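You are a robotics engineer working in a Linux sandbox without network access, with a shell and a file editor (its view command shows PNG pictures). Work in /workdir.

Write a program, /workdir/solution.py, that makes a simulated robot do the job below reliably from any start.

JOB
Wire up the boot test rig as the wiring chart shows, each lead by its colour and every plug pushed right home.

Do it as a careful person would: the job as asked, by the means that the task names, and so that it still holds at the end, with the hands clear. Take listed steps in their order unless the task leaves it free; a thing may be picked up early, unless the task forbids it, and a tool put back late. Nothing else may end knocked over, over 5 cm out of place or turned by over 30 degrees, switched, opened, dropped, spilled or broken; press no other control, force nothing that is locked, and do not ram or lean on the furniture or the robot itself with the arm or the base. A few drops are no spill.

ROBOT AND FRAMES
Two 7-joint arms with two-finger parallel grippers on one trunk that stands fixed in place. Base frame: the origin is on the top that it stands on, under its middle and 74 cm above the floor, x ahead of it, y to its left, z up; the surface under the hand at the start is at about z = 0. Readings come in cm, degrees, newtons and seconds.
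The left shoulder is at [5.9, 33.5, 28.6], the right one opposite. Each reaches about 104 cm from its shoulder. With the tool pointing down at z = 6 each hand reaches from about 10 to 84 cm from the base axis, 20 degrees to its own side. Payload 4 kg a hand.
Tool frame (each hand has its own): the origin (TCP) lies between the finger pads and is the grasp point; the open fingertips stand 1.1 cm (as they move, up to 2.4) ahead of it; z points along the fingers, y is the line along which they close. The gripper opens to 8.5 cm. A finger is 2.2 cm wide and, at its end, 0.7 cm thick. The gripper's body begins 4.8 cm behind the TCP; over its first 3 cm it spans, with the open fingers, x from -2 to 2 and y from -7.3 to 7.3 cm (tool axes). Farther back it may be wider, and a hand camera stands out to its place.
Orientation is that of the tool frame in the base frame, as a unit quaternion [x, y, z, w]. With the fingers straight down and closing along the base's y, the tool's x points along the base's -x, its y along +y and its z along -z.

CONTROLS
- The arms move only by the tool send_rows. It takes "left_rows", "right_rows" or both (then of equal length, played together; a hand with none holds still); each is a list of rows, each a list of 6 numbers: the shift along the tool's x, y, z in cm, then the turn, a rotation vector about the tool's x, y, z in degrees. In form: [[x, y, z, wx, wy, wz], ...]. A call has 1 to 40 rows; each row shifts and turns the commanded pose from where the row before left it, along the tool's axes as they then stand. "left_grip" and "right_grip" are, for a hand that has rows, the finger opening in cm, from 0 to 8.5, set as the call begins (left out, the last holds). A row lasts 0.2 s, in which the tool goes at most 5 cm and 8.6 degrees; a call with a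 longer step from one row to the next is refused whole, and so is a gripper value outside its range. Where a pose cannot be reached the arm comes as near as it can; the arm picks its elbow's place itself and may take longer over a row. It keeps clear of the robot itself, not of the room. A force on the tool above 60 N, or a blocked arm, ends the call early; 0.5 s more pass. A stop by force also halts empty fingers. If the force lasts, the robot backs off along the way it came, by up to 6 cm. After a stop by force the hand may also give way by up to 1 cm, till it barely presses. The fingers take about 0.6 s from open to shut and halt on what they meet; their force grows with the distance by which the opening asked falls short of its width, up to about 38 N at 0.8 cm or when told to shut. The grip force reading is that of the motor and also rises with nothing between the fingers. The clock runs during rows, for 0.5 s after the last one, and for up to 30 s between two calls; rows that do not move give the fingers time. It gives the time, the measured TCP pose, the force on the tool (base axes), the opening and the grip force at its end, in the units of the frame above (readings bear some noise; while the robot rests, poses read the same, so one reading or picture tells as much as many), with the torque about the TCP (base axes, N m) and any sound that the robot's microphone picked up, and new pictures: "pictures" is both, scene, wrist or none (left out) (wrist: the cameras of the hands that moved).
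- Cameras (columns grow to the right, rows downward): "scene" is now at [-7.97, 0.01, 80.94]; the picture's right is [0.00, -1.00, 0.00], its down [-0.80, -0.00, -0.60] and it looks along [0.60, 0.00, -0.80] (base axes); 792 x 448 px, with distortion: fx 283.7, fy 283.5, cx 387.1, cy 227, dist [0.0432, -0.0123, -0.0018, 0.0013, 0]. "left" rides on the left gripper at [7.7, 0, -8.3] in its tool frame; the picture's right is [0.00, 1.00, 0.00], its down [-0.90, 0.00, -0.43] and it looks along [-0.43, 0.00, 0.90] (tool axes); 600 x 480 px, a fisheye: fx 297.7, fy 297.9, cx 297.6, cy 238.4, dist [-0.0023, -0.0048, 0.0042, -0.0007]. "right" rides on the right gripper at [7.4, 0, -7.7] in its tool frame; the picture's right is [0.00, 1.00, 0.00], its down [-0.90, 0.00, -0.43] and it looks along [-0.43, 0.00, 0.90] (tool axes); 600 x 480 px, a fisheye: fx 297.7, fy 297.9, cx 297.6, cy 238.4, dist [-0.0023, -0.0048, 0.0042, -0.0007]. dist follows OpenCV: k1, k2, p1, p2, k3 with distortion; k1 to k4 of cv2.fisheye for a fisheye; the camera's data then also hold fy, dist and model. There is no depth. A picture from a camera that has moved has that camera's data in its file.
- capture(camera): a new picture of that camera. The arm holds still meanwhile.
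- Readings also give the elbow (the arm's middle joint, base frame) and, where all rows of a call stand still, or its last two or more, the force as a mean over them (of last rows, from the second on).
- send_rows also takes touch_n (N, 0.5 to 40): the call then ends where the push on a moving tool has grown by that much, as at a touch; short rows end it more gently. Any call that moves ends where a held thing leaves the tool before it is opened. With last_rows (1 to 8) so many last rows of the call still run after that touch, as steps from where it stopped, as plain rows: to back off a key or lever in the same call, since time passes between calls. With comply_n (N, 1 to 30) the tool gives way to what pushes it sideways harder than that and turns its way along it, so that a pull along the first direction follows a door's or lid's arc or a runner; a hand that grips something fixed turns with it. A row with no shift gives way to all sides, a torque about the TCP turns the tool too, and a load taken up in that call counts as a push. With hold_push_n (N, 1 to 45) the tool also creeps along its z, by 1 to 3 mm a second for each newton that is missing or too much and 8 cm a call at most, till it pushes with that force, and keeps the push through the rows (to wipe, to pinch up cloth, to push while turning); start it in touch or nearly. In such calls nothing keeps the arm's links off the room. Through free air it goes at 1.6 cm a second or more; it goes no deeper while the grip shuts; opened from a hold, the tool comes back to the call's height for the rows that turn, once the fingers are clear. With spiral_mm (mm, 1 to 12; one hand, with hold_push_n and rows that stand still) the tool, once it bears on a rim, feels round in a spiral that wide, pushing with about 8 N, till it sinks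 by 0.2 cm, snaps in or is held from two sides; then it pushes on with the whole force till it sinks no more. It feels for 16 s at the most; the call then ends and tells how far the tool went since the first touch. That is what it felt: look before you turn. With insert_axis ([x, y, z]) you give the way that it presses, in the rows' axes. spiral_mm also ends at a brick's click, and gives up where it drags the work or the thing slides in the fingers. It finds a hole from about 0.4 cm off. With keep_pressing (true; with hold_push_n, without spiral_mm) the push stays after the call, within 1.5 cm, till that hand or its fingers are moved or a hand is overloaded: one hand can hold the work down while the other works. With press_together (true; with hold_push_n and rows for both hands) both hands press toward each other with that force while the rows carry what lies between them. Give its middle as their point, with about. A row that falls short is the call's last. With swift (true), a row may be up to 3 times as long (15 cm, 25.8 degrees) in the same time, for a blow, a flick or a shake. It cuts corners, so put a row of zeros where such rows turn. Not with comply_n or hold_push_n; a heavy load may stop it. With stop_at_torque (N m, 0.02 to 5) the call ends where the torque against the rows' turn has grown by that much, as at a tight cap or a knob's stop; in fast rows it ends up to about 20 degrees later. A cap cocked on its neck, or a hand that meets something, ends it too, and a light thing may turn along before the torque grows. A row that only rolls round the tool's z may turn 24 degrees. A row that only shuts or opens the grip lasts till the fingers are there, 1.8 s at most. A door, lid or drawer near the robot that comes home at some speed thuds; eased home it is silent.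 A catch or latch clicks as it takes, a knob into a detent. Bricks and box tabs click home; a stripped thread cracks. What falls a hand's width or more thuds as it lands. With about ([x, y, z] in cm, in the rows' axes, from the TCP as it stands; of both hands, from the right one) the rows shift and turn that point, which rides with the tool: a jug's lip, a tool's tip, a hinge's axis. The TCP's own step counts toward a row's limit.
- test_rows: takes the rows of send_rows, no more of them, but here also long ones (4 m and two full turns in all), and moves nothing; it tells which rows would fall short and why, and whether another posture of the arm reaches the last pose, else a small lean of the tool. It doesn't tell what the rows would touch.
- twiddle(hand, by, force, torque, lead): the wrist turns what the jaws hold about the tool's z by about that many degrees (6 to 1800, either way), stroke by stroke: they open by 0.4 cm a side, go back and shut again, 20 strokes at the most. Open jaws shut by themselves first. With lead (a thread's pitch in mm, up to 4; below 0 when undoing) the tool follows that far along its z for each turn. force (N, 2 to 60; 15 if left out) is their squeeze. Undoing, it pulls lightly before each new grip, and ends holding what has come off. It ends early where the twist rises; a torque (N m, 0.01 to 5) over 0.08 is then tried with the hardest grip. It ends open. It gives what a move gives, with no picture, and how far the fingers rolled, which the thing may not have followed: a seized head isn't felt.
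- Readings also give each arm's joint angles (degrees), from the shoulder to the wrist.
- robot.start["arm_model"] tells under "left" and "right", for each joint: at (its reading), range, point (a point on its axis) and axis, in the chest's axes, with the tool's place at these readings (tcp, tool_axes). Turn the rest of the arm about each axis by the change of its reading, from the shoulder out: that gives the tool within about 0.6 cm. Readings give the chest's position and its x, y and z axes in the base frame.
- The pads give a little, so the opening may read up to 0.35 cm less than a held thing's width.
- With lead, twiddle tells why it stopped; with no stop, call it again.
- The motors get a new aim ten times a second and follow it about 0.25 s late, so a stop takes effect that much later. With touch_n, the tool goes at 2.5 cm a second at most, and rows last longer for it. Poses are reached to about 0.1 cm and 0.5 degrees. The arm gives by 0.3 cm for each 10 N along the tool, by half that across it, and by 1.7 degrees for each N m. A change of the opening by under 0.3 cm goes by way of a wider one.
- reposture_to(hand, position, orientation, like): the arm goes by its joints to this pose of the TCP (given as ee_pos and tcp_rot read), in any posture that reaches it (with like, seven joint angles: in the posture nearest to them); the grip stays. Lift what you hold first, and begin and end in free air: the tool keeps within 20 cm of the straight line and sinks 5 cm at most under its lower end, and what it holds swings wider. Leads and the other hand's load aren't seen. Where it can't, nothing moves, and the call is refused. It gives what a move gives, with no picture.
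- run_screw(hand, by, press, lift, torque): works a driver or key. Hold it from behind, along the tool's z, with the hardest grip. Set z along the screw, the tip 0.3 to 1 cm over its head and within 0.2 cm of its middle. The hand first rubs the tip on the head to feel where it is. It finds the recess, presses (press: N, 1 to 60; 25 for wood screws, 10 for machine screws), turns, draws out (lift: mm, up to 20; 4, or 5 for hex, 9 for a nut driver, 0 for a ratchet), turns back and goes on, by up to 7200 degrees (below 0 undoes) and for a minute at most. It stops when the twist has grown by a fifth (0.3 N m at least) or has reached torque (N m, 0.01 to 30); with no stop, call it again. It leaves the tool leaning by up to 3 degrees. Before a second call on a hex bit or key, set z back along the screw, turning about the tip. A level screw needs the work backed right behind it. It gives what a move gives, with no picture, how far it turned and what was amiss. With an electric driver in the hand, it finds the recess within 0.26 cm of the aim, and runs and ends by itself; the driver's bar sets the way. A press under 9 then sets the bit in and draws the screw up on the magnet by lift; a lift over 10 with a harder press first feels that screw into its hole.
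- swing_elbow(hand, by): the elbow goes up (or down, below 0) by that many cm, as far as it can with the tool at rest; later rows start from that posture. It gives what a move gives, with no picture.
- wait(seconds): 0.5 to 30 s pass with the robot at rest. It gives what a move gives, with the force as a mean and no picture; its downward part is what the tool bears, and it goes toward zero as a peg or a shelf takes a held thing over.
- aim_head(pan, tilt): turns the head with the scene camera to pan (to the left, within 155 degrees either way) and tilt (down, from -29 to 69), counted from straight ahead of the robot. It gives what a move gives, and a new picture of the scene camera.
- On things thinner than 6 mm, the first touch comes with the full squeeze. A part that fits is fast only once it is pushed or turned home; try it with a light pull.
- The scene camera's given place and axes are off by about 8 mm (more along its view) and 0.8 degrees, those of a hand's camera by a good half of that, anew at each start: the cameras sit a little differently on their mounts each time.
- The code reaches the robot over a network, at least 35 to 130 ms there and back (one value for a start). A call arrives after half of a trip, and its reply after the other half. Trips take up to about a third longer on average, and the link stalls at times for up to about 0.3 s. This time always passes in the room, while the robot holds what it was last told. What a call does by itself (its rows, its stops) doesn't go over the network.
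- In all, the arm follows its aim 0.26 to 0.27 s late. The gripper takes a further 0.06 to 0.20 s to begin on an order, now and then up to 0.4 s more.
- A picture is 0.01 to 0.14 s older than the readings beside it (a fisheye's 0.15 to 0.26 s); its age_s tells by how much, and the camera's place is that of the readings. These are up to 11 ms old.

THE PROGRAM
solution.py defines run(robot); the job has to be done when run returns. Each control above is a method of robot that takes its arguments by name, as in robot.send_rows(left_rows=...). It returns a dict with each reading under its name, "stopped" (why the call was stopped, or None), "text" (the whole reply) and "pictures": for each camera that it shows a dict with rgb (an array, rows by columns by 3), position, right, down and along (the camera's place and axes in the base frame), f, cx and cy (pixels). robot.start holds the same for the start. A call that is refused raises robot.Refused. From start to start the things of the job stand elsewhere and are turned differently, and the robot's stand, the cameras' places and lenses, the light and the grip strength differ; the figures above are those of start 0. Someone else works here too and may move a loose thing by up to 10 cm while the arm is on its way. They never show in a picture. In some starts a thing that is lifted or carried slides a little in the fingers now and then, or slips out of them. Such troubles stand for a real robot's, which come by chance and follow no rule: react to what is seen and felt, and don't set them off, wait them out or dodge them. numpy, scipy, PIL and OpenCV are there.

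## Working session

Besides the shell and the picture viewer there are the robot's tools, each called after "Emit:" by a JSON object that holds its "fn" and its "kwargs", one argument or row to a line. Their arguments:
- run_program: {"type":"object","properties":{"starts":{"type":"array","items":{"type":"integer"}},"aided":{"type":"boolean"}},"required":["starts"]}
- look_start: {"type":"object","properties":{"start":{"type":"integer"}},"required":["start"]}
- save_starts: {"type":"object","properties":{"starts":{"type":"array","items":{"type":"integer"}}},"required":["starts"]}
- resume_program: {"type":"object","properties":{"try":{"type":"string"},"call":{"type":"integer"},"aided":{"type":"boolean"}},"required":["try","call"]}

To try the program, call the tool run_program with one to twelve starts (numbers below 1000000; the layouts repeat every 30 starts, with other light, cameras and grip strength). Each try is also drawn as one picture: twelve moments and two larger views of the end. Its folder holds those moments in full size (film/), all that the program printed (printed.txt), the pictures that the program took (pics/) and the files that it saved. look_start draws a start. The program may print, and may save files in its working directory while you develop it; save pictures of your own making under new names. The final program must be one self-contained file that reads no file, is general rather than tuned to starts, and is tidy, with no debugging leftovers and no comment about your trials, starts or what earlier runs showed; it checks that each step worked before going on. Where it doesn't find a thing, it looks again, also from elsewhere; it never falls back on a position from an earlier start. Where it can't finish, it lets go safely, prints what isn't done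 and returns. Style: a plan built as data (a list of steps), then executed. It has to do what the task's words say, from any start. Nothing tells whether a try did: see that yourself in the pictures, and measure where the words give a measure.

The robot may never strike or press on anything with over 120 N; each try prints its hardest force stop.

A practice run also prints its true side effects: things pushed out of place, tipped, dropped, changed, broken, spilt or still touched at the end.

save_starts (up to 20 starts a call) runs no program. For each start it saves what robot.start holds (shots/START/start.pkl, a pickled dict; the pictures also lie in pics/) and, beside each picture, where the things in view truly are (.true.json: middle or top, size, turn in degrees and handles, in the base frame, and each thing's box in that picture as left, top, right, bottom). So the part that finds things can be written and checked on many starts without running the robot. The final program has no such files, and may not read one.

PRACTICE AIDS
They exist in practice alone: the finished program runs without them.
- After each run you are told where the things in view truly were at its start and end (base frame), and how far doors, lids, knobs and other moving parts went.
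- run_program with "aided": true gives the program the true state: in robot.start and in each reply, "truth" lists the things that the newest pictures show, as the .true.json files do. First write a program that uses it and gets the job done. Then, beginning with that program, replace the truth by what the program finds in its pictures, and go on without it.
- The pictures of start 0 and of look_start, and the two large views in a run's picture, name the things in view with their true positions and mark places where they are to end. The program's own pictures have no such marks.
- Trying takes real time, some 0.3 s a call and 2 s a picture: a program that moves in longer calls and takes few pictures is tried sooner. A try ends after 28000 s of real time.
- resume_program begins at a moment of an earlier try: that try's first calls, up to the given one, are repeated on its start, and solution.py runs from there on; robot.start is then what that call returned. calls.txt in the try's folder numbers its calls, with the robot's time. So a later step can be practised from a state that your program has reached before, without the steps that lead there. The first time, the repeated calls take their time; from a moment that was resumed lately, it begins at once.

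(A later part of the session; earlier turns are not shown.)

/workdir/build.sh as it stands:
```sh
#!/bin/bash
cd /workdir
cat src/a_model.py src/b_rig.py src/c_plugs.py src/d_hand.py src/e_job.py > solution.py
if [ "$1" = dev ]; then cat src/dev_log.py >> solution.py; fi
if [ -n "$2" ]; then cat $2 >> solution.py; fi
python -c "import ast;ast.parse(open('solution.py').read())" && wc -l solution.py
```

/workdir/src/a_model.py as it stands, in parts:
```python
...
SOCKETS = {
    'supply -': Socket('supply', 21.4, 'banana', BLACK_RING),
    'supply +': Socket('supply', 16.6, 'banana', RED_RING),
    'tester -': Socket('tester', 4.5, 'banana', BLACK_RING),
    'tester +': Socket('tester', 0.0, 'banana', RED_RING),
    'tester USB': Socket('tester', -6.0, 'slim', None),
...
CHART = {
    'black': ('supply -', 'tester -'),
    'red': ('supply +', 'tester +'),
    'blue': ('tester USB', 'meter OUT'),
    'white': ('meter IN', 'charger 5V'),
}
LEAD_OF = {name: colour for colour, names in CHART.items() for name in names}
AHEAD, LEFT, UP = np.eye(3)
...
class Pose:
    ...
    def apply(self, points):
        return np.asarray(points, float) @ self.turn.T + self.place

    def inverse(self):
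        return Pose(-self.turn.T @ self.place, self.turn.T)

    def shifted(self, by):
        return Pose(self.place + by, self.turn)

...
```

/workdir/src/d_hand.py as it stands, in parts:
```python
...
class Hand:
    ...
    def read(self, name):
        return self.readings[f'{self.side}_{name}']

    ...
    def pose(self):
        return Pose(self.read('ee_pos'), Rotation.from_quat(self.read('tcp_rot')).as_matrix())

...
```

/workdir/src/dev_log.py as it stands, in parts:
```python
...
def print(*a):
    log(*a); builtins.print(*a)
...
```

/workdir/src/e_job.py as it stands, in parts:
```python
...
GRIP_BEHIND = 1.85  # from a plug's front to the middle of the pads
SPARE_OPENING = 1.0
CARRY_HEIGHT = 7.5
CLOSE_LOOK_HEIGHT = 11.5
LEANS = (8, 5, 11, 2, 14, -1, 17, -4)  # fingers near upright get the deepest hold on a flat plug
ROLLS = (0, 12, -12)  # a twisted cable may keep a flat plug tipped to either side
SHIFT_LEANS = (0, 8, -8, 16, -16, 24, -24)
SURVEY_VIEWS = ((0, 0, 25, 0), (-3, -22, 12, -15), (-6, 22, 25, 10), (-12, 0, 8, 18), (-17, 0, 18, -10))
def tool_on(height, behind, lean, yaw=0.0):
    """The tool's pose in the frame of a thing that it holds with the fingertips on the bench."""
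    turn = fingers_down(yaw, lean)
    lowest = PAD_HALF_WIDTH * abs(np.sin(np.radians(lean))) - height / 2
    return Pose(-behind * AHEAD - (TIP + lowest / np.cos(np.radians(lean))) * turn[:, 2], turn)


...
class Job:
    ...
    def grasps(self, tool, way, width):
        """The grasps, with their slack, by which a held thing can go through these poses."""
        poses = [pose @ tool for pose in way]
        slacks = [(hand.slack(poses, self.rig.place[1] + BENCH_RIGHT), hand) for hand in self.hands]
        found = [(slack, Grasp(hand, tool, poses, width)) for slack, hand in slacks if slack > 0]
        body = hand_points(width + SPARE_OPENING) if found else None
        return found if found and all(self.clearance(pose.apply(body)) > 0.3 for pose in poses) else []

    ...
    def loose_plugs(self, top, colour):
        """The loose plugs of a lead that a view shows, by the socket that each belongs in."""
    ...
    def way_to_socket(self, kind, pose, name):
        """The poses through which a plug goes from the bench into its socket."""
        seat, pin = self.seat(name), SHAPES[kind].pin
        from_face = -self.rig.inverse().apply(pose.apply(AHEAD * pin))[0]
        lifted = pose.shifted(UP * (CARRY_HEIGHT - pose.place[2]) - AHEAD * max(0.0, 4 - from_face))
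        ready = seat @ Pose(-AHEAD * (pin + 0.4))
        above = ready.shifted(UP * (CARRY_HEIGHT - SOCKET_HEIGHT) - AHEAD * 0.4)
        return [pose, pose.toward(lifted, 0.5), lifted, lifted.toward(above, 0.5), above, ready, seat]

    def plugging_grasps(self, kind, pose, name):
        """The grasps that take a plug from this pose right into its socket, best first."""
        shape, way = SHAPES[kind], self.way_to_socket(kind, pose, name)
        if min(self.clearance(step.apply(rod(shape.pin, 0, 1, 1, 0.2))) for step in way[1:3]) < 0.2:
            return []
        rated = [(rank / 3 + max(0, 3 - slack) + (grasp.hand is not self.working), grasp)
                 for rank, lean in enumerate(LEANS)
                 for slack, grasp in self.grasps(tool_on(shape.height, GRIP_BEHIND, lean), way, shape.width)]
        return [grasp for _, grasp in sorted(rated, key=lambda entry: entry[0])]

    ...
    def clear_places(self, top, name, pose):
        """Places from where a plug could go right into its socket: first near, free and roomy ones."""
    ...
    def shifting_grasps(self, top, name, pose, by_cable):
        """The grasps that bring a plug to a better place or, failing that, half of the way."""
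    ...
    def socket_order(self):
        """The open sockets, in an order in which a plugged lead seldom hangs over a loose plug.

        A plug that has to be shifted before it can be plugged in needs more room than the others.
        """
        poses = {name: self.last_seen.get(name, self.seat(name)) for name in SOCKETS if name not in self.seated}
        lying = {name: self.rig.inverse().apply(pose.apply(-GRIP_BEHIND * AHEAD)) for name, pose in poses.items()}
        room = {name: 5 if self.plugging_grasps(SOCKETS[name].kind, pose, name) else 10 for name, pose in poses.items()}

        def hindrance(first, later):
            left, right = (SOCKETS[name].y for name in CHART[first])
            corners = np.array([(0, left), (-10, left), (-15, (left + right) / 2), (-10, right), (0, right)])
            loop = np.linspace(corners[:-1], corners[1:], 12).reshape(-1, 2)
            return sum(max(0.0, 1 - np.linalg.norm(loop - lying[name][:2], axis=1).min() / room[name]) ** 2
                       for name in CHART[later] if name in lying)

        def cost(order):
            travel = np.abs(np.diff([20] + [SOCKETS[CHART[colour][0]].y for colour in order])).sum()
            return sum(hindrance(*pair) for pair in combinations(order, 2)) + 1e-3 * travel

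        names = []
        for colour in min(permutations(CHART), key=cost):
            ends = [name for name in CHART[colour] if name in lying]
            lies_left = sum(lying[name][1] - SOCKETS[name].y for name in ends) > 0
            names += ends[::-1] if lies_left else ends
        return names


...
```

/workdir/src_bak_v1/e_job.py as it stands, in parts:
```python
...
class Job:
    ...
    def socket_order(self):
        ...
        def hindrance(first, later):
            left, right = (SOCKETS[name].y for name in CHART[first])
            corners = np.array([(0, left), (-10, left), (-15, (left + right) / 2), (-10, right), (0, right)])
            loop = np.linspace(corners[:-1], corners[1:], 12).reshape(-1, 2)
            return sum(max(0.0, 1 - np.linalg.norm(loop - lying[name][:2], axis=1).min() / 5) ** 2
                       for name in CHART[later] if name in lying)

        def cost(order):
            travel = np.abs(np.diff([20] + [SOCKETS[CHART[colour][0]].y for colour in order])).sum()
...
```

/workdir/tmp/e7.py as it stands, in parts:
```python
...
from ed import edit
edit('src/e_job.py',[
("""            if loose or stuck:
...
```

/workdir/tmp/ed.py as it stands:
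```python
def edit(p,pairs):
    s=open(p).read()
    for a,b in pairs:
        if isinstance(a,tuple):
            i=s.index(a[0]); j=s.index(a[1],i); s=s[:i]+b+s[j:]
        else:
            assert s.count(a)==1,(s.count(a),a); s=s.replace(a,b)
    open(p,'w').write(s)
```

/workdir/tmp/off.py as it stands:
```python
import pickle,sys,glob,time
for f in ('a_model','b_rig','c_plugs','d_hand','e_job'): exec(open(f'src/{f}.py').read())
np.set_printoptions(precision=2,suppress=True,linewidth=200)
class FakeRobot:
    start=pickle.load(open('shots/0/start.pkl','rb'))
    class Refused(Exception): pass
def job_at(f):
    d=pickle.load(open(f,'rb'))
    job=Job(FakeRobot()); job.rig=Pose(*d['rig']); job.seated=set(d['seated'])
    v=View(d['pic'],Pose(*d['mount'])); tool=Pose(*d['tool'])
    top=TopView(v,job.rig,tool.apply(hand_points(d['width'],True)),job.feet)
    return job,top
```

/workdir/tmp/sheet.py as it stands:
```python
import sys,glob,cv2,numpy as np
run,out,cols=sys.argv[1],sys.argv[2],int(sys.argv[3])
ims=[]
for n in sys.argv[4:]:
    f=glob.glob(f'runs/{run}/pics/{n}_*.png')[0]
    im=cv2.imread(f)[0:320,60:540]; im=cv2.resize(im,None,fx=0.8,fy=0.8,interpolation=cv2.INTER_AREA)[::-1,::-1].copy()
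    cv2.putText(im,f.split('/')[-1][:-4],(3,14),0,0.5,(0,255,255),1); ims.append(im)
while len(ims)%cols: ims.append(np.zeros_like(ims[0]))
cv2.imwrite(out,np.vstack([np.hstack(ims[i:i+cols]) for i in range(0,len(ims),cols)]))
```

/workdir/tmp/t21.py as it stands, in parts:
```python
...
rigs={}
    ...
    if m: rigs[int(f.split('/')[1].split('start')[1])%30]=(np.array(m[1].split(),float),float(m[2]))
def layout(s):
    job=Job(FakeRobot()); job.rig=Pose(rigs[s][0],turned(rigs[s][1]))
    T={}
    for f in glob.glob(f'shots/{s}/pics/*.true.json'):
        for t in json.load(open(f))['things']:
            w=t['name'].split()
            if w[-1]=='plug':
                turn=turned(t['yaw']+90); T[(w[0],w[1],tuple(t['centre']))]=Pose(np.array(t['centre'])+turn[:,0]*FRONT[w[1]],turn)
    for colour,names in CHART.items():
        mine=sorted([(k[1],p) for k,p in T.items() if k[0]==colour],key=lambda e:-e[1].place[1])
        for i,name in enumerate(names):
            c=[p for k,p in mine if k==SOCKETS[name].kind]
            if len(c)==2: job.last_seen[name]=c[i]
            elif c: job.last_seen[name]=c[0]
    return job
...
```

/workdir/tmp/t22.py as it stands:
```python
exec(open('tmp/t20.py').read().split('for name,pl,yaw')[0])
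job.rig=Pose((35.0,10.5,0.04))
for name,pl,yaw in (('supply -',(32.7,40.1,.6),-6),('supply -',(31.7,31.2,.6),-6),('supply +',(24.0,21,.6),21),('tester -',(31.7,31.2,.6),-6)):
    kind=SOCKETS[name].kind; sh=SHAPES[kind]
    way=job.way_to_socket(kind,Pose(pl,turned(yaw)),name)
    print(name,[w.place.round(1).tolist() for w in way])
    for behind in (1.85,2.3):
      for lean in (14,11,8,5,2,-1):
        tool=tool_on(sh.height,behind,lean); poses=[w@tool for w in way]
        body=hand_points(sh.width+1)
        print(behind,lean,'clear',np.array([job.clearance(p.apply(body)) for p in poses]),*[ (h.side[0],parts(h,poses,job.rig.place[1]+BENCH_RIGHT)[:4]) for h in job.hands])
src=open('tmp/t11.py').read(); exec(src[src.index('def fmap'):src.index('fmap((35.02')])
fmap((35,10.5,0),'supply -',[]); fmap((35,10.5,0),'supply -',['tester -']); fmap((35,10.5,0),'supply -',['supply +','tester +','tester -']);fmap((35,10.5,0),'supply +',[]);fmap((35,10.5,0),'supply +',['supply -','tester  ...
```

View /workdir/tmp/v.png

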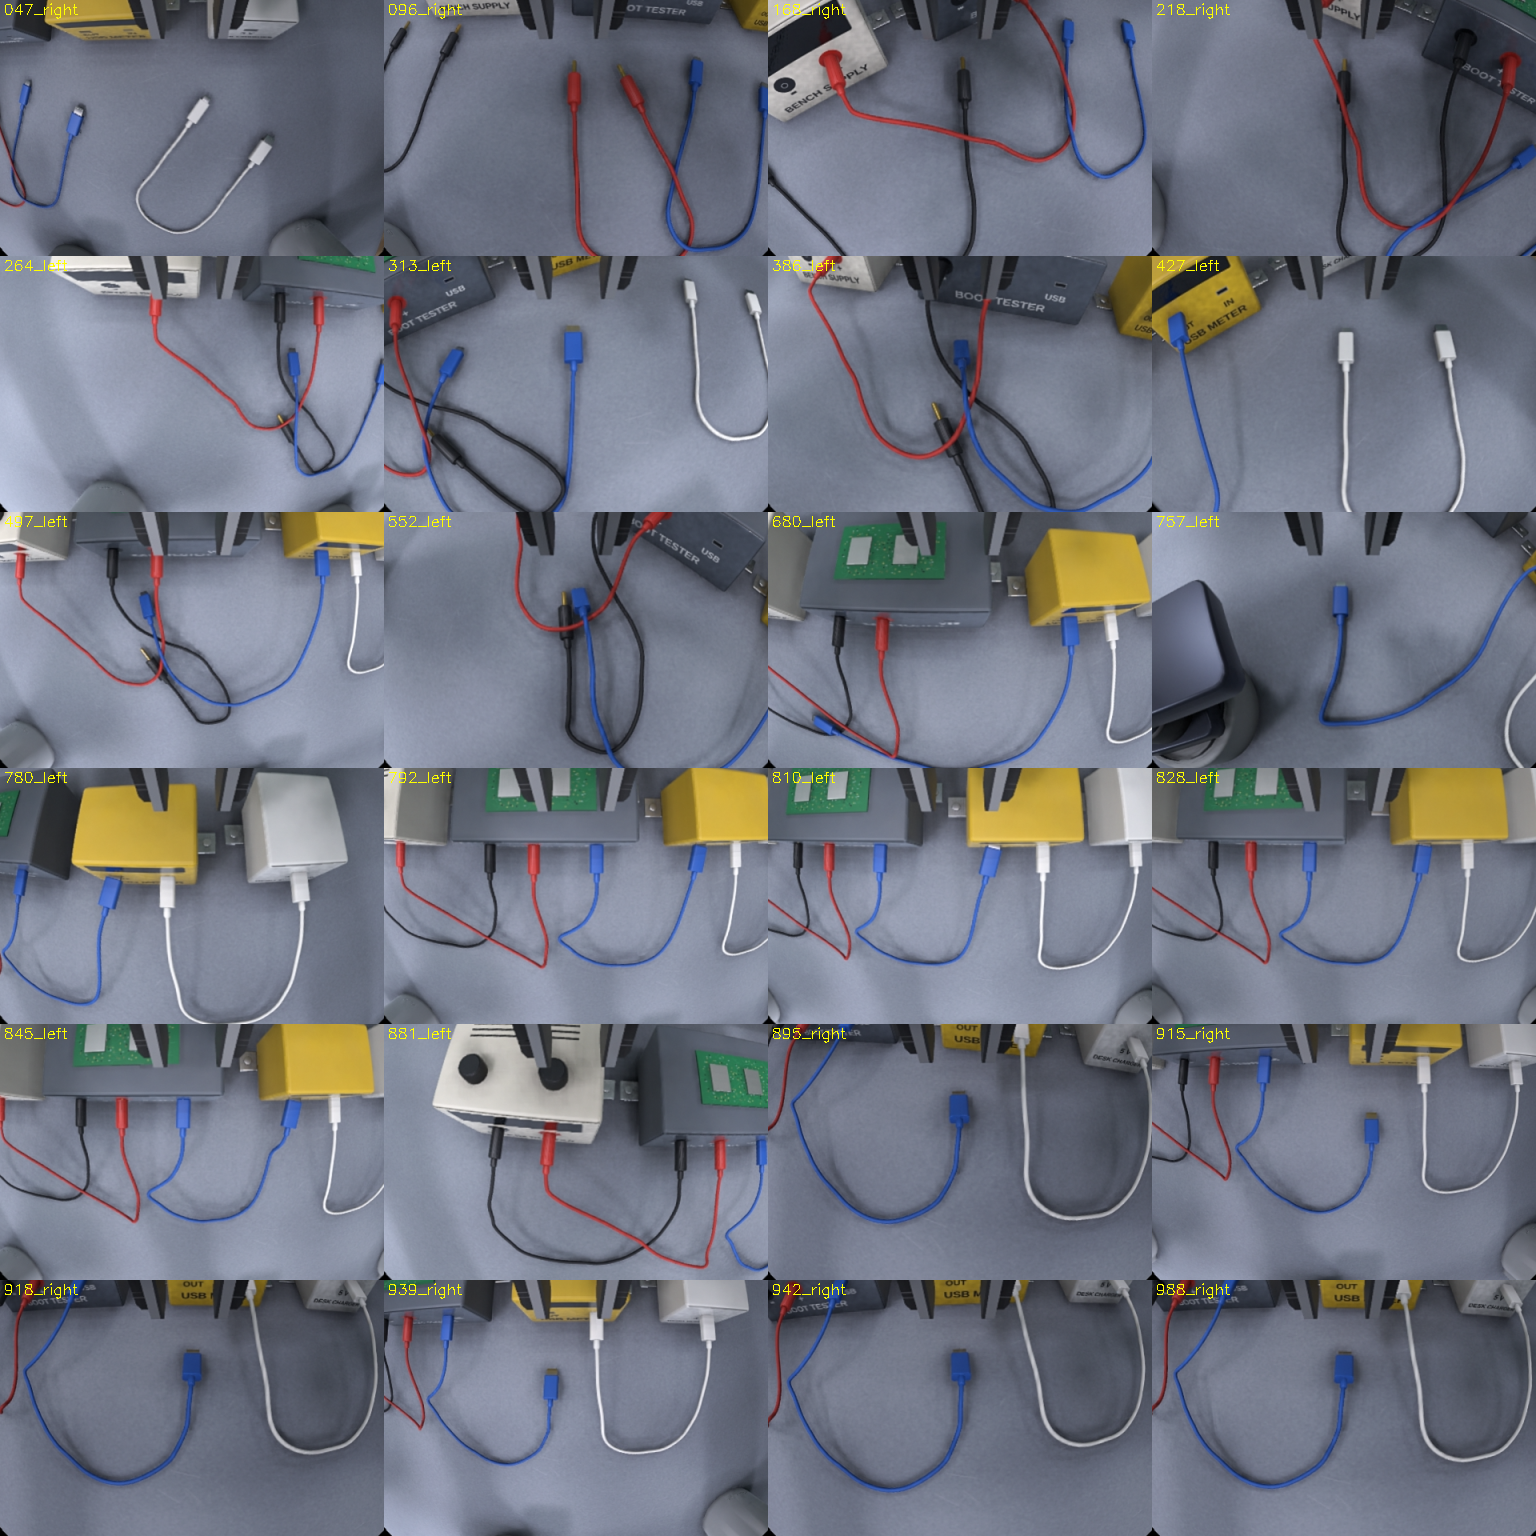

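```bash
cd /workdir; cp -r src src_bak_v2; python - <<'E'
exec(open('tmp/ed.py').read())
edit('src/e_job.py',[
('''SPARE_OPENING = 1.0
''','''TAIL_GRIP_BEHIND = 2.3  # lets the hand stand upright at a tall box; only round plugs are held so
SPARE_OPENING = 1.0
'''),
('''        from_face = -self.rig.inverse().apply(pose.apply(AHEAD * pin))[0]
        lifted = pose.shifted(UP * (CARRY_HEIGHT - pose.place[2]) - AHEAD * max(0.0, 4 - from_face))
''','''        x, y, _ = self.rig.inverse().apply(pose.apply(AHEAD * pin))
        overhung = any(abs(SOCKETS[other].y - y) < 3 for other in self.seated)
        lifted = pose.shifted(UP * (CARRY_HEIGHT - pose.place[2]) - AHEAD * max(0.0, x + (4 if overhung else 1.5)))
'''),
('''        rated = [(rank / 3 + max(0, 3 - slack) + (grasp.hand is not self.working), grasp)
                 for rank, lean in enumerate(LEANS)
                 for slack, grasp in self.grasps(tool_on(shape.height, GRIP_BEHIND, lean), way, shape.width)]
''','''        tools = [tool_on(shape.height, GRIP_BEHIND, lean) for lean in LEANS]
        tools += [tool_on(shape.height, TAIL_GRIP_BEHIND, lean) for lean in (4, 1) if kind == 'banana']
        rated = [(rank / 3 + max(0, 3 - slack) + (grasp.hand is not self.working), grasp)
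                 for rank, tool in enumerate(tools) for slack, grasp in self.grasps(tool, way, shape.width)]
'''),
('SHIFT_LEANS = (0, 8, -8, 16, -16, 24, -24)','SHIFT_LEANS = (0, -4, 8, -8, 16, -16, 24, -24)'),
])
E
sed -i 's/for lean in (4, 1) if/for lean in (5, 2) if/' src/e_job.py
python tmp/t22.py | sed -n '/^supply - rig/,$p'; python tmp/t21.py > tmp/order_new2.txt; diff tmp/order_new.txt tmp/order_new2.txt
```

```text
supply - rig (35, 10.5, 0) socket y 31.9 yaw 0
 33.0  . . . . . . . . . r r r r r r r r r r r r
 31.0  . . . . . . . . . r r r r r r r r r r r r
 29.0  . . . . . . . . . r r r r r r r r r r r r
 27.0  . . . . . . . . . . . . . . r r r r r r r
 25.0  . . . . . . . . . . . . . . . r r r r r r
 23.0  . . . . . . . . . . . . . . . . . r r r r
 21.0  . . . . . . . . . . . . . . . . . r r r r
supply - rig (35, 10.5, 0) socket y 31.9 yaw 0
 33.0  . . . . . . . . . r r r r r r r . . . . .
 31.0  . . . . . . . . . r r r r r r r r . . . .
 29.0  . . . . . . . . . r r r r r r r r r . . r
 27.0  . . . . . . . . . . . . . . r r r r r r r
 25.0  . . . . . . . . . . . . . . . r r r r r r
 23.0  . . . . . . . . . . . . . . . . . r r r r
 21.0  . . . . . . . . . . . . . . . . . r r r r
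supply - rig (35, 10.5, 0) socket y 31.9 yaw 0
 33.0  . . . . . . . . . r . . . . . . . . . . .
 31.0  . . . . . . . . . r r . . . . r r . . . .
 29.0  . . . . . . . . . r r r . . r r r r . . .
 27.0  . . . . . . . . . . . . . . r r r r r r r
 25.0  . . . . . . . . . . . . . . . r r r r r r
 23.0  . . . . . . . . . . . . . . . . . r r r r
 21.0  . . . . . . . . . . . . . . . . . r r r r
supply + rig (35, 10.5, 0) socket y 27.1 yaw 0
 33.0  l l l . . . . r r r r B B B B B B B B B B
 31.0  l . . . . . . r r r r r r r B B B B B B B
 29.0  . . . . . . . r r r r r r r r B B B B B B
 27.0  . . . . . . . . . . . r r r r r B B B B B
 25.0  . . . . . . . . . . . . . r r r r B B B B
 23.0  . . . . . . . . . . . . . . r r r r B B B
 21.0  . . . . . . . . . . . . . . . r r r r B B
supply + rig (35, 10.5, 0) socket y 27.1 yaw 0
 33.0  l l l . . . . . . . . B B . . . . . . . B
 31.0  l . . . . . . . . . r r r r B . . . . B B
 29.0  . . . . . . . . . r r r r r r B . B B B B
 27.0  . . . . . . . . . . . r r r r r B B B B B
 25.0  . . . . . . . . . . . . . r r r r B B B B
 23.0  . . . . . . . . . . . . . . r r r r B B B
 21.0  . . . . . . . . . . . . . . . r r r r B B
tester - rig (35, 10.5, 0) socket y 15.0 yaw 0
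 33.0  l B B B B B B B B B B B B B B B B B B B B
 31.0  . r r r r B B B B B B B B B B B B B B B B
 29.0  . r r r r r r B B B B B B B B B B B B B B
 27.0  . r r r r r r r r B B B B B B B B B B B B
 25.0  . . . . . r r r r r B B B B B B B B B B B
 23.0  . . . . . . . r r r r B B B B B B B B B B
 21.0  . . . . . . . . r r r r B B B B B B B B B
2,3c2,3
< 1 [45.  1.] supply+ tester+ tester- supply-*[1,-0] testerUSB meterOUT meterIN*[1,2] charger5V
< 2 [35. -5.] tester+ supply+ tester- supply-*[-0,-2] charger5V*[0,-7] meterIN*[2,1] meterOUT testerUSB
---
> 1 [45.  1.] supply+ tester+ tester- supply- testerUSB meterOUT meterIN*[1,2] charger5V
> 2 [35. -4.] tester+ supply+ tester- supply- charger5V*[0,-9] meterIN*[2,1] meterOUT testerUSB
11c11
< 10 [35. 11.] supply+*[1,0] tester+ tester-![-1,2] supply-*[-2,-18] meterOUT testerUSB meterIN charger5V*[2,1]
---
> 10 [35. 11.] supply+ tester+ tester- supply-*[-2,-6] meterOUT testerUSB meterIN charger5V*[2,1]
22c22
< 21 [45.  1.] tester+ supply+ tester- supply-*[2,0] testerUSB meterOUT charger5V*[2,3] meterIN
---
> 21 [45.  1.] tester+ supply+ tester- supply- testerUSB meterOUT charger5V*[2,3] meterIN
27,28c27,28
< 26 [35. -4.] supply+ tester+ tester- supply-*[1,0] charger5V*[0,-8] meterIN*[2,4] testerUSB meterOUT
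< 27 [40.  0.] supply+ tester+ tester- supply-*[3,-3] meterOUT testerUSB meterIN charger5V*[6,-0]
---
> 26 [35. -4.] supply+ tester+ tester- supply- charger5V*[0,-8] meterIN*[4,-0] testerUSB meterOUT
> 27 [40.  0.] supply+ tester+ tester- supply-*[3,1] meterOUT testerUSB meterIN charger5V*[6,-0]
```

```bash
cd /workdir; grep -v '^      \.' runs/025_start100/log.txt | grep -n -E 'connect|shift|order' | head -30; grep -n -E 'connect|SNAP|> shift' runs/025_start100/log.txt | sed 's/^\([0-9]*\):.*\(SNAP [0-9]*\)/\1 \2/' | sed -n 14,50p | tr '\n' ';'
```

```text
37:   > socket_order 
38:     order ['supply +', 'tester +', 'tester -', 'supply -', 'meter OUT', 'tester USB', 'meter IN', 'charger 5V']
39:   > connect supply + 
44:   > shift supply + by_cable=False 
50:   > connect supply + 
62:   > connect tester + 
69:   > connect tester - 
75:   > shift tester - by_cable=False 
79:   < shift cpu 5.1
82:   > connect tester - 
94:   > connect supply - 
99:   > shift supply - by_cable=False 
103:   < shift cpu 6.2
106:   > connect supply - 
114:   > shift supply - by_cable=True 
117:   < shift cpu 7.3
120:   > connect supply - 
131:   > connect meter OUT 
139:   > connect tester USB 
143:   > shift tester USB by_cable=False 
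147:   < shift cpu 7.5
150:   > connect tester USB 
156:   > shift tester USB by_cable=True 
160:   < shift cpu 7.3
163:   > connect tester USB 
179:   > connect tester USB 
187:   > connect meter IN 
197:   > connect charger 5V 
202:   > shift charger 5V by_cable=False 
206:   < shift cpu 6.5
69:   > connect supply + ;72 SNAP 14;76:   > shift supply + by_cable=False ;97:   > connect supply + ;102 SNAP 15;111 SNAP 16;126:   > connect tester + ;129 SNAP 17;133 SNAP 18;147:   > connect tester - ;152 SNAP 19;156:   > shift tester - by_cable=False ;178:   > connect tester - ;183 SNAP 20;192 SNAP 21;208:   > connect supply - ;213 SNAP 22;216:   > shift supply - by_cable=False ;237:   > connect supply - ;242 SNAP 23;250 SNAP 24;251:   > shift supply - by_cable=True ;270:   > connect supply - ;275 SNAP 25;283 SNAP 26;299:   > connect meter OUT ;302 SNAP 27;307 SNAP 28;321:   > connect tester USB ;324 SNAP 29;327:   > shift tester USB by_cable=False ;349:   > connect tester USB ;352 SNAP 30;358 SNAP 31;359:   > shift tester USB by_cable=True ;381:   > connect tester USB ;384 SNAP 32;
```

```bash
cd /workdir; cat > tmp/t23.py <<'E'
exec(open('tmp/off.py').read())
job,top=job_at(sys.argv[1]); name=sys.argv[2]; colour=LEAD_OF[name]
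print(job.seated)
plug=job.loose_plugs(top,colour)[name]; pose=plug.pose; print(pose.place,pose.yaw, len(job.plugging_grasps(plug.kind,pose,name)))
print([(tuple(p.place[:2].round().tolist()),round(p.yaw)) for p in islice(job.clear_places(top,name,pose),30)])
for g in islice(job.shifting_grasps(top,name,pose,False),4): print(g.hand.side,g.width,g.way[0].place,g.way[-1].place,round(g.way[-1].yaw-g.way[0].yaw))
E
python tmp/t23.py runs/025_start100/snap_019.pkl 'tester -'; python tmp/t23.py runs/025_start100/snap_022.pkl 'supply -'
```

```text
{'supply +', 'tester +'}
[31.7  31.16  0.6 ] -6.2558257509459025 1
[((31.0, 21.0), 0), ((31.0, 19.0), 0), ((31.0, 19.0), -3), ((31.0, 19.0), -6), ((31.0, 17.0), 0), ((31.0, 17.0), -3), ((31.0, 17.0), -6), ((29.0, 21.0), 0), ((29.0, 21.0), -3), ((29.0, 21.0), -6), ((31.0, 15.0), -3), ((29.0, 19.0), 0), ((31.0, 15.0), -6), ((29.0, 19.0), -3), ((29.0, 19.0), -6), ((27.0, 19.0), 0), ((27.0, 19.0), -3), ((27.0, 19.0), -6), ((29.0, 17.0), 0), ((29.0, 17.0), -3), ((29.0, 17.0), -6), ((27.0, 17.0), 0), ((27.0, 17.0), -3), ((27.0, 17.0), -6), ((29.0, 15.0), -3), ((29.0, 15.0), -6), ((27.0, 27.0), 0), ((27.0, 27.0), -3), ((27.0, 27.0), -6), ((25.0, 19.0), 0)]
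right 0.4 [27.37 31.72  2.36] [26.63 21.15  2.36] 6
right 0.4 [27.37 31.72  2.36] [26.63 19.15  2.36] 6
right 0.4 [27.37 31.72  2.36] [26.64 19.39  2.36] 3
right 0.4 [27.37 31.72  2.36] [26.66 19.62  2.36] 0
{'tester -', 'tester +', 'supply +'}
[31.75 40.42  0.6 ] 52.17175293239318 0
[((27.0, 28.0), 52), ((29.0, 24.0), 0), ((27.0, 26.0), 52), ((23.0, 18.0), 0), ((21.0, 16.0), 0), ((25.0, 22.0), 26), ((25.0, 20.0), 0), ((31.0, 24.0), 26), ((29.0, 24.0), 26), ((27.0, 24.0), 26), ((29.0, 22.0), 0), ((27.0, 22.0), 0), ((29.0, 24.0), 52), ((25.0, 18.0), 0), ((23.0, 20.0), 26), ((27.0, 24.0), 52), ((29.0, 22.0), 26), ((27.0, 22.0), 26), ((25.0, 24.0), 52), ((29.0, 20.0), 0), ((27.0, 20.0), 0), ((27.0, 22.0), 52), ((23.0, 12.0), 0), ((23.0, 16.0), 0), ((25.0, 22.0), 52), ((27.0, 20.0), 26), ((29.0, 18.0), 0), ((25.0, 20.0), 26), ((27.0, 18.0), 0), ((23.0, 22.0), 52)]
right 0.4 [27.04 34.57  2.36] [22.29 22.1   2.36] 0
right 0.4 [27.04 34.57  2.36] [22.29 20.1   2.36] 0
right 0.4 [27.04 34.57  2.36] [24.19 20.77  2.36] -26
right 0.4 [27.04 34.57  2.36] [22.19 20.77  2.36] -26
```

```bash
cd /workdir; python - <<'E'
exec(open('tmp/ed.py').read())
edit('src/e_job.py',[
('''        A plug that has to be shifted before it can be plugged in needs more room than the others.
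''','''        A plug that must first be shifted toward its socket goes before the one in the socket beside it.
'''),
('''        room = {name: 5 if self.plugging_grasps(SOCKETS[name].kind, pose, name) else 10 for name, pose in poses.items()}
''','''        stranded = [name for name, pose in poses.items() if not self.plugging_grasps(SOCKETS[name].kind, pose, name)]
'''),
('''            return sum(max(0.0, 1 - np.linalg.norm(loop - lying[name][:2], axis=1).min() / room[name]) ** 2
                       for name in CHART[later] if name in lying)
''','''            return sum(max(0.0, 1 - np.linalg.norm(loop - lying[name][:2], axis=1).min() / 5) ** 2
                       + 1.5 * (name in stranded and min(abs(SOCKETS[name].y - y) for y in (left, right)) < 5)
                       for name in CHART[later] if name in lying)
''')])
E
cat > tmp/rigfix.py <<'E'
E
python - <<'E'
s=open('/workdir/tmp/t21.py').read()
if 'rigs.setdefault' not in s:
    s=s.replace('def layout(s):','''for s,p in {3:(45,.5),6:(40,-4.5),8:(40,-4.5),22:(45,.5),23:(40,5.5),24:(45,.5),28:(40,-4.5),29:(45,5.5)}.items(): rigs.setdefault(s,(np.array([*p,0.04]),0.0))
def layout(s):''')
    open('/workdir/tmp/t21.py','w').write(s)
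E
python tmp/t21.py > tmp/order_new3.txt; mv src src_new; cp -r src_bak_v2 src; python tmp/t21.py > tmp/order_v2.txt; rm -r src; mv src_new src; diff tmp/order_v2.txt tmp/order_new3.txt
```

```text
2,4c2,4
< 1 [45.  1.] supply+ tester+ tester- supply-*[1,-0] testerUSB meterOUT meterIN*[1,2] charger5V
< 2 [35. -4.] tester+ supply+ tester- supply-*[-0,-2] charger5V*[0,-9] meterIN*[2,1] meterOUT testerUSB
< 3 [45.  0.] supply+ tester+ tester- supply- testerUSB meterOUT meterIN*[3,3] charger5V*[2,1]
---
> 1 [45.  1.] supply+ tester+ tester- supply- meterIN*[1,2] charger5V testerUSB meterOUT
> 2 [35. -4.] tester+ supply+ tester- supply- charger5V*[0,-9] meterIN*[2,1] meterOUT testerUSB
> 3 [45.  0.] supply+ tester+ tester- supply- meterIN*[3,3] charger5V*[2,1] testerUSB meterOUT![-1,1]
9c9
< 8 [40. -4.] supply+ tester+ tester- supply-*[3,-3] testerUSB meterOUT meterIN charger5V*[4,0]
---
> 8 [40. -4.] tester- supply-*[3,-1] supply+ tester+ testerUSB meterOUT meterIN charger5V*[4,0]
11,12c11,12
< 10 [35. 11.] supply+*[1,0] tester+ tester-![-1,2] supply-*[-2,-18] meterOUT testerUSB meterIN charger5V*[2,1]
< 11 [45. -5.] tester+ supply+ tester- supply- testerUSB meterOUT meterIN*[1,-1] charger5V*[0,0]
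---
> 10 [35. 11.] tester- supply-*[-2,-6] supply+ tester+ meterOUT testerUSB meterIN charger5V*[2,1]
> 11 [45. -5.] tester+ supply+ tester- supply- meterIN*[1,-1] charger5V*[0,0] testerUSB meterOUT
16c16
< 15 [ 40. -10.] supply+ tester+ tester-*[-5,0] supply- testerUSB meterOUT meterIN charger5V*[2,-2]
---
> 15 [ 40. -10.] tester-*[-5,0] supply- supply+ tester+ testerUSB meterOUT meterIN charger5V*[2,-2]
22,23c22,23
< 21 [45.  1.] tester+ supply+ tester- supply-*[2,0] testerUSB meterOUT charger5V*[2,3] meterIN
< 22 [45.  0.] charger5V meterIN meterOUT testerUSB supply+ tester+ tester- supply-*[4,-4]
---
> 21 [45.  1.] tester+ supply+ tester- supply- testerUSB meterOUT charger5V*[2,3] meterIN
> 22 [45.  0.] charger5V meterIN meterOUT testerUSB tester- supply-*[2,-2] supply+ tester+
27,30c27,30
< 26 [35. -4.] supply+ tester+ tester- supply-*[1,0] charger5V*[0,-8] meterIN*[2,4] testerUSB meterOUT
< 27 [40.  0.] supply+ tester+ tester- supply-*[3,-3] meterOUT testerUSB meterIN charger5V*[6,-0]
< 28 [40. -4.] tester- supply- supply+ tester+ testerUSB meterOUT meterIN*[0,2] charger5V*[5,-5]
< 29 [45.  6.] tester+ supply+ tester- supply-*[-1,-1] testerUSB meterOUT meterIN charger5V
---
> 26 [35. -4.] supply+ tester+ tester- supply- charger5V*[0,-8] meterIN*[4,-0] testerUSB meterOUT
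> 27 [40.  0.] tester- supply-*[3,1] supply+ tester+ meterOUT testerUSB meterIN charger5V*[6,-0]
> 28 [40. -4.] tester- supply- supply+ tester+ meterIN*[0,2] charger5V*[5,-5] testerUSB meterOUT
> 29 [45.  6.] tester+ supply+ tester- supply- testerUSB meterOUT meterIN charger5V
```

```bash
cd /workdir; ./build.sh dev
```

```text
1261 solution.py
```

Emit:
{"fn": "run_program", "kwargs": {
  "starts": [190,160,130,100],
  "aided": true
}}

```text
start 190: the program ran to its end; ended at 647 s after 348 calls; force stops 0; side effects: none; picture: runs/038_start190/film.png
truly, at the start (base frame, cm): black lead middle [21.1, 36.8, 0.2]; black banana plug middle [31.7, 40.2, 0.6], turned -96.0 degrees; black banana plug middle [30.7, 31.3, 0.6], turned -96.0 degrees; red lead middle [15.0, 12.6, 0.3]; red banana plug middle [23.1, 20.6, 0.6], turned -69.0 degrees; red banana plug middle [26.0, 12.2, 0.6], turned -68.0 degrees; blue lead middle [17.0, 4.4, 0.3]; blue slim usb plug middle [27.8, 5.2, 0.4], turned -108.0 degrees; blue wide usb plug middle [24.6, -3.2, 0.5], turned -112.0 degrees; white lead middle [16.0, -16.5, 0.2]; white slim usb plug middle [26.6, -18.3, 0.4], turned -125.0 degrees; white wide usb plug middle [21.5, -25.8, 0.5], turned -125.0 degrees
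truly, at the end (base frame, cm): black lead middle [24.8, 23.3, 2.5]; black banana plug middle [34.0, 31.9, 5.0], turned -90.0 degrees; black banana plug middle [34.0, 15.0, 5.0], turned -90.0 degrees; red lead middle [24.7, 18.7, 2.6]; red banana plug middle [34.0, 27.1, 5.0], turned -90.0 degrees; red banana plug middle [34.0, 10.5, 5.0], turned -90.0 degrees; blue lead middle [24.5, -0.2, 2.9]; blue slim usb plug middle [33.5, 4.5, 5.1], turned -90.0 degrees; blue wide usb plug middle [33.6, -6.6, 5.0], turned -90.0 degrees; white lead middle [24.3, -17.5, 3.0]; white slim usb plug middle [33.5, -11.4, 5.0], turned -90.0 degrees; white wide usb plug middle [33.6, -23.5, 5.1], turned -90.0 degrees
Plug black into supply -: its plug lay out of reach
Plug blue into tester USB: its plug lay out of reach
Plug blue into tester USB: its plug lay out of reach
Plug blue into tester USB: its plug lay out of reach
Plug blue into tester USB: the fingers couldn't get at its plug
Plug white into charger 5V: its plug lay out of reach
All eight plugs are home.

start 160: the program ran to its end; ended at 714 s after 370 calls; force stops 0; side effects: none; picture: runs/038_start160/film.png
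truly, at the start (base frame, cm): black lead middle [21.1, 36.8, 0.2]; black banana plug middle [31.7, 40.2, 0.6], turned -96.0 degrees; black banana plug middle [30.7, 31.3, 0.6], turned -96.0 degrees; red lead middle [15.0, 12.6, 0.3]; red banana plug middle [23.1, 20.6, 0.6], turned -69.0 degrees; red banana plug middle [26.0, 12.2, 0.6], turned -68.0 degrees; blue lead middle [17.0, 4.4, 0.3]; blue slim usb plug middle [27.8, 5.2, 0.4], turned -108.0 degrees; blue wide usb plug middle [24.6, -3.2, 0.5], turned -112.0 degrees; white lead middle [16.0, -16.5, 0.2]; white slim usb plug middle [26.6, -18.3, 0.4], turned -125.0 degrees; white wide usb plug middle [21.5, -25.8, 0.5], turned -125.0 degrees
truly, at the end (base frame, cm): black lead middle [24.8, 23.3, 2.5]; black banana plug middle [34.0, 31.9, 5.0], turned -90.0 degrees; black banana plug middle [34.0, 15.0, 5.0], turned -90.0 degrees; red lead middle [24.8, 17.8, 2.7]; red banana plug middle [34.0, 27.1, 5.0], turned -89.0 degrees; red banana plug middle [34.0, 10.5, 5.0], turned -89.0 degrees; blue lead middle [24.3, -0.9, 2.8]; blue slim usb plug middle [33.5, 4.5, 5.1], turned -90.0 degrees; blue wide usb plug middle [33.6, -6.6, 5.0], turned -90.0 degrees; white lead middle [24.3, -17.5, 2.9]; white slim usb plug middle [33.5, -11.4, 5.0], turned -90.0 degrees; white wide usb plug middle [33.6, -23.5, 5.1], turned -90.0 degrees
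Plug black into supply -: its plug lay out of reach
Plug red into supply +: the fingers couldn't get at its plug
Plug blue into tester USB: its plug lay out of reach
Plug blue into tester USB: its plug lay out of reach
Plug blue into tester USB: the fingers couldn't get at its plug
Plug blue into tester USB: its plug didn't snap in
Plug white into charger 5V: its plug lay out of reach
All eight plugs are home.

start 130: the program ran to its end; ended at 724 s after 394 calls; force stops 0; side effects: none; picture: runs/038_start130/film.png
truly, at the start (base frame, cm): black lead middle [21.1, 36.8, 0.2]; black banana plug middle [31.7, 40.2, 0.6], turned -96.0 degrees; black banana plug middle [30.7, 31.3, 0.6], turned -96.0 degrees; red lead middle [15.0, 12.6, 0.3]; red banana plug middle [23.1, 20.6, 0.6], turned -69.0 degrees; red banana plug middle [26.0, 12.2, 0.6], turned -68.0 degrees; blue lead middle [17.0, 4.4, 0.3]; blue slim usb plug middle [27.8, 5.2, 0.4], turned -108.0 degrees; blue wide usb plug middle [24.6, -3.2, 0.5], turned -112.0 degrees; white lead middle [16.0, -16.5, 0.2]; white slim usb plug middle [26.6, -18.3, 0.4], turned -125.0 degrees; white wide usb plug middle [21.5, -25.8, 0.5], turned -125.0 degrees
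truly, at the end (base frame, cm): black lead middle [24.8, 23.3, 2.5]; black banana plug middle [34.0, 31.9, 5.0], turned -90.0 degrees; black banana plug middle [34.0, 15.0, 5.0], turned -90.0 degrees; red lead middle [24.9, 17.5, 2.7]; red banana plug middle [34.0, 27.1, 5.0], turned -89.0 degrees; red banana plug middle [34.0, 10.5, 5.0], turned -89.0 degrees; blue lead middle [24.4, -1.4, 2.7]; blue slim usb plug middle [33.5, 4.5, 5.1], turned -90.0 degrees; blue wide usb plug middle [33.6, -6.6, 5.0], turned -90.0 degrees; white lead middle [24.3, -17.5, 3.1]; white slim usb plug middle [33.5, -11.4, 5.0], turned -90.0 degrees; white wide usb plug middle [33.6, -23.5, 5.1], turned -90.0 degrees
Plug black into supply -: its plug lay out of reach
Plug red into supply +: the fingers couldn't get at its plug
Plug blue into tester USB: its plug lay out of reach
Plug blue into tester USB: its plug lay out of reach
Plug blue into tester USB: the fingers couldn't get at its plug
Plug blue into tester USB: the fingers couldn't get at its plug
Plug blue into tester USB: the right arm was stopped in row 3 (right hand): the held thing left the tool; the commanded pose is now the measured one
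Plug white into charger 5V: its plug lay out of reach
All eight plugs are home.

start 100: the program ran to its end; ended at 690 s after 363 calls; force stops 0; side effects: none; picture: runs/038_start100/film.png
truly, at the start (base frame, cm): black lead middle [21.1, 36.8, 0.2]; black banana plug middle [31.7, 40.2, 0.6], turned -96.0 degrees; black banana plug middle [30.7, 31.3, 0.6], turned -96.0 degrees; red lead middle [15.0, 12.6, 0.3]; red banana plug middle [23.1, 20.6, 0.6], turned -69.0 degrees; red banana plug middle [26.0, 12.2, 0.6], turned -68.0 degrees; blue lead middle [17.0, 4.4, 0.3]; blue slim usb plug middle [27.8, 5.2, 0.4], turned -108.0 degrees; blue wide usb plug middle [24.6, -3.2, 0.5], turned -112.0 degrees; white lead middle [16.0, -16.5, 0.2]; white slim usb plug middle [26.6, -18.3, 0.4], turned -125.0 degrees; white wide usb plug middle [21.5, -25.8, 0.5], turned -125.0 degrees
truly, at the end (base frame, cm): black lead middle [24.8, 23.4, 2.5]; black banana plug middle [34.0, 31.9, 5.0], turned -90.0 degrees; black banana plug middle [34.0, 15.0, 5.0], turned -90.0 degrees; red lead middle [24.9, 18.7, 2.4]; red banana plug middle [34.0, 27.1, 5.0], turned -90.0 degrees; red banana plug middle [34.0, 10.5, 5.0], turned -90.0 degrees; blue lead middle [24.2, -1.0, 2.9]; blue slim usb plug middle [33.5, 4.5, 5.0], turned -90.0 degrees; blue wide usb plug middle [33.6, -6.6, 5.0], turned -90.0 degrees; white lead middle [24.3, -17.5, 2.9]; white slim usb plug middle [33.5, -11.4, 5.0], turned -90.0 degrees; white wide usb plug middle [33.6, -23.5, 5.1], turned -90.0 degrees
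Plug black into supply -: its plug lay out of reach
Plug red into supply +: the fingers couldn't get at its plug
Plug blue into tester USB: its plug lay out of reach
Plug blue into tester USB: its plug lay out of reach
Plug blue into tester USB: its plug lay out of reach
Plug blue into tester USB: the fingers couldn't get at its plug
Plug white into charger 5V: its plug lay out of reach
All eight plugs are home.
```

```bash
cd /workdir; cp tmp/final_v2.py solution.py
```

```text
(no output)
```

```bash
cd /workdir; grep -v '^      \.' runs/038_start130/log.txt | sed -n '37,175p' | grep -v -E 'overview|park|steady|loose_plugs' | cut -c1-150; P=$(ls runs/038_start130/pics | grep png | sed 's/_.*//' | sort -n | sed -n '17,40p' | tr '\n' ' '); python tmp/sheet.py 038_start130 tmp/v.png 4 $P
```

```text
   > socket_order 
     order ['tester -', 'supply -', 'supply +', 'tester +', 'meter OUT', 'tester USB', 'meter IN', 'charger 5V']
   > connect tester - 
     plug tester - banana [31.77 31.15  0.6 ] -6 score 0.98 true banana err [ 0.07 -0.04  0.  ] -0.0 tilt 90
     plug supply - banana [32.76 40.1   0.6 ] -5 score 0.91 true banana err [0.07 0.01 0.  ] 0.8 tilt 90
   > take 1.2 
     took True aim [29.83 31.39  2.4 ]
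   > push_home tester - was_in=False 
   > connect supply - 
     plug supply - banana [31.96 40.11  0.6 ] 53 score 0.93 true banana err [ 0.05 -0.    0.  ] 1.5 tilt 90
   > shift supply - by_cable=False 
   > take 0.4 
     took True aim [26.9  33.84  2.36]
Plug black into supply -: its plug lay out of reach
   > connect supply - 
     plug supply - banana [30.72 26.85  0.6 ] 29 score 0.91 true banana err [ 0.16 -0.02  0.  ] 0.1 tilt 90
   > plug_in black banana 
     in socket black None
   > take 1.2 
     took True aim [28.84 25.76  2.49]
   > push_home supply - was_in=False 
   > connect supply + 
     plug tester + banana [26.93 12.58  0.6 ] 22 score 0.95 true banana err [-0.  0.  0.] -0.4 tilt 90
     plug supply + banana [24.18 20.69  0.6 ] 19 score 0.95 true banana err [0.05 0.05 0.  ] 0.4 tilt 90
   > shift supply + by_cable=True 
   > take 0.4 
     took True aim [18.9  18.78  2.49]
Plug red into supply +: the fingers couldn't get at its plug
   > connect supply + 
     plug supply + banana [21.13 15.06  0.6 ] 4 score 0.95 true banana err [ 0.03 -0.01  0.  ] -0.2 tilt 90
     plug tester + banana [26.87 12.55  0.6 ] 21 score 0.95 true banana err [ 0.03 -0.02  0.  ] -0.4 tilt 90
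   > plug_in red banana 
     in socket red None
   > take 1.2 
     took True aim [18.8  14.91  2.4 ]
   > push_home supply + was_in=False 
   > connect tester + 
     plug tester + banana [29.53 10.44  0.6 ] -4 score 0.97 true banana err [0.03 0.01 0.  ] 0.5 tilt 89
   > take 1.2 
     took True aim [27.47 10.58  2.49]
   > push_home tester + was_in=False 
   > connect meter OUT 
     plug meter OUT wide [25.38 -3.68  0.45] -47 score 0.99 true wide err [-0.15 -0.03 -0.05] -0.4 tilt 90
     plug tester USB slim [29.01  4.34  0.4 ] -62 score 0.99 true slim err [-0.12  0.02  0.  ] 0.9 tilt 90
   > take 1.6 
     took True aim [24.11 -2.22  2.49]
   > push_home meter OUT was_in=False 
   > connect tester USB 
     plug tester USB slim [32.38  7.23  0.4 ] -40 score 0.98 true slim err [ 0.04  0.12 -0.1 ] 0.7 tilt 87
   > shift tester USB by_cable=False 
   > take 0.4 
     took False aim [20.85 10.45  2.36]
   < shift cpu 7.7
Plug blue into tester USB: its plug lay out of reach
   > connect tester USB 
   > plug_in blue slim 
     in socket blue None
     plug tester USB slim [33.39 10.54  0.4 ] -13 score 0.99 true slim err [ 0.01  0.01 -0.1 ] 2.1 tilt 85
   > plug_in blue slim 
     in socket blue None
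   > shift tester USB by_cable=False 
   > take 0.4 
     took True aim [20.91  9.65  2.36]
   < shift cpu 7.7
Plug blue into tester USB: its plug lay out of reach
   > connect tester USB 
     plug tester USB slim [25.53 14.47  0.4 ] 49 score 0.98 true slim err [ 0.14 -0.15 -0.5 ] -9.9 tilt 75
   > plug_in blue slim 
     in socket blue None
   > shift tester USB by_cable=True 
   > take 0.4 
     took True aim [21.9  10.14  2.36]
   < shift cpu 8.3
Plug blue into tester USB: the fingers couldn't get at its plug
   > connect tester USB 
     plug tester USB slim [22.28 10.92  0.4 ] 56 score 0.99 true slim err [-0.13  0.18 -0.4 ] 4.9 tilt 97
   > plug_in blue slim 
     in socket blue None
   > shift tester USB by_cable=True 
   > take 0.4 
     took True aim [19.49  6.78  2.36]
   < shift cpu 7.3
Plug blue into tester USB: the fingers couldn't get at its plug
   > connect tester USB 
     plug tester USB slim [17.05 10.16  0.4 ] 43 score 0.98 true slim err [-0.14  0.    0.  ] 1.0 tilt 90
   > plug_in blue slim 
     in socket blue None
   > take 1.3 
     took True aim [15.58  8.81  2.49]
   > lay_aside tester USB 
Plug blue into tester USB: the right arm was stopped in row 3 (right hand): the held thing left the tool; the commanded pose is now the measured one
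   > connect meter IN 
```

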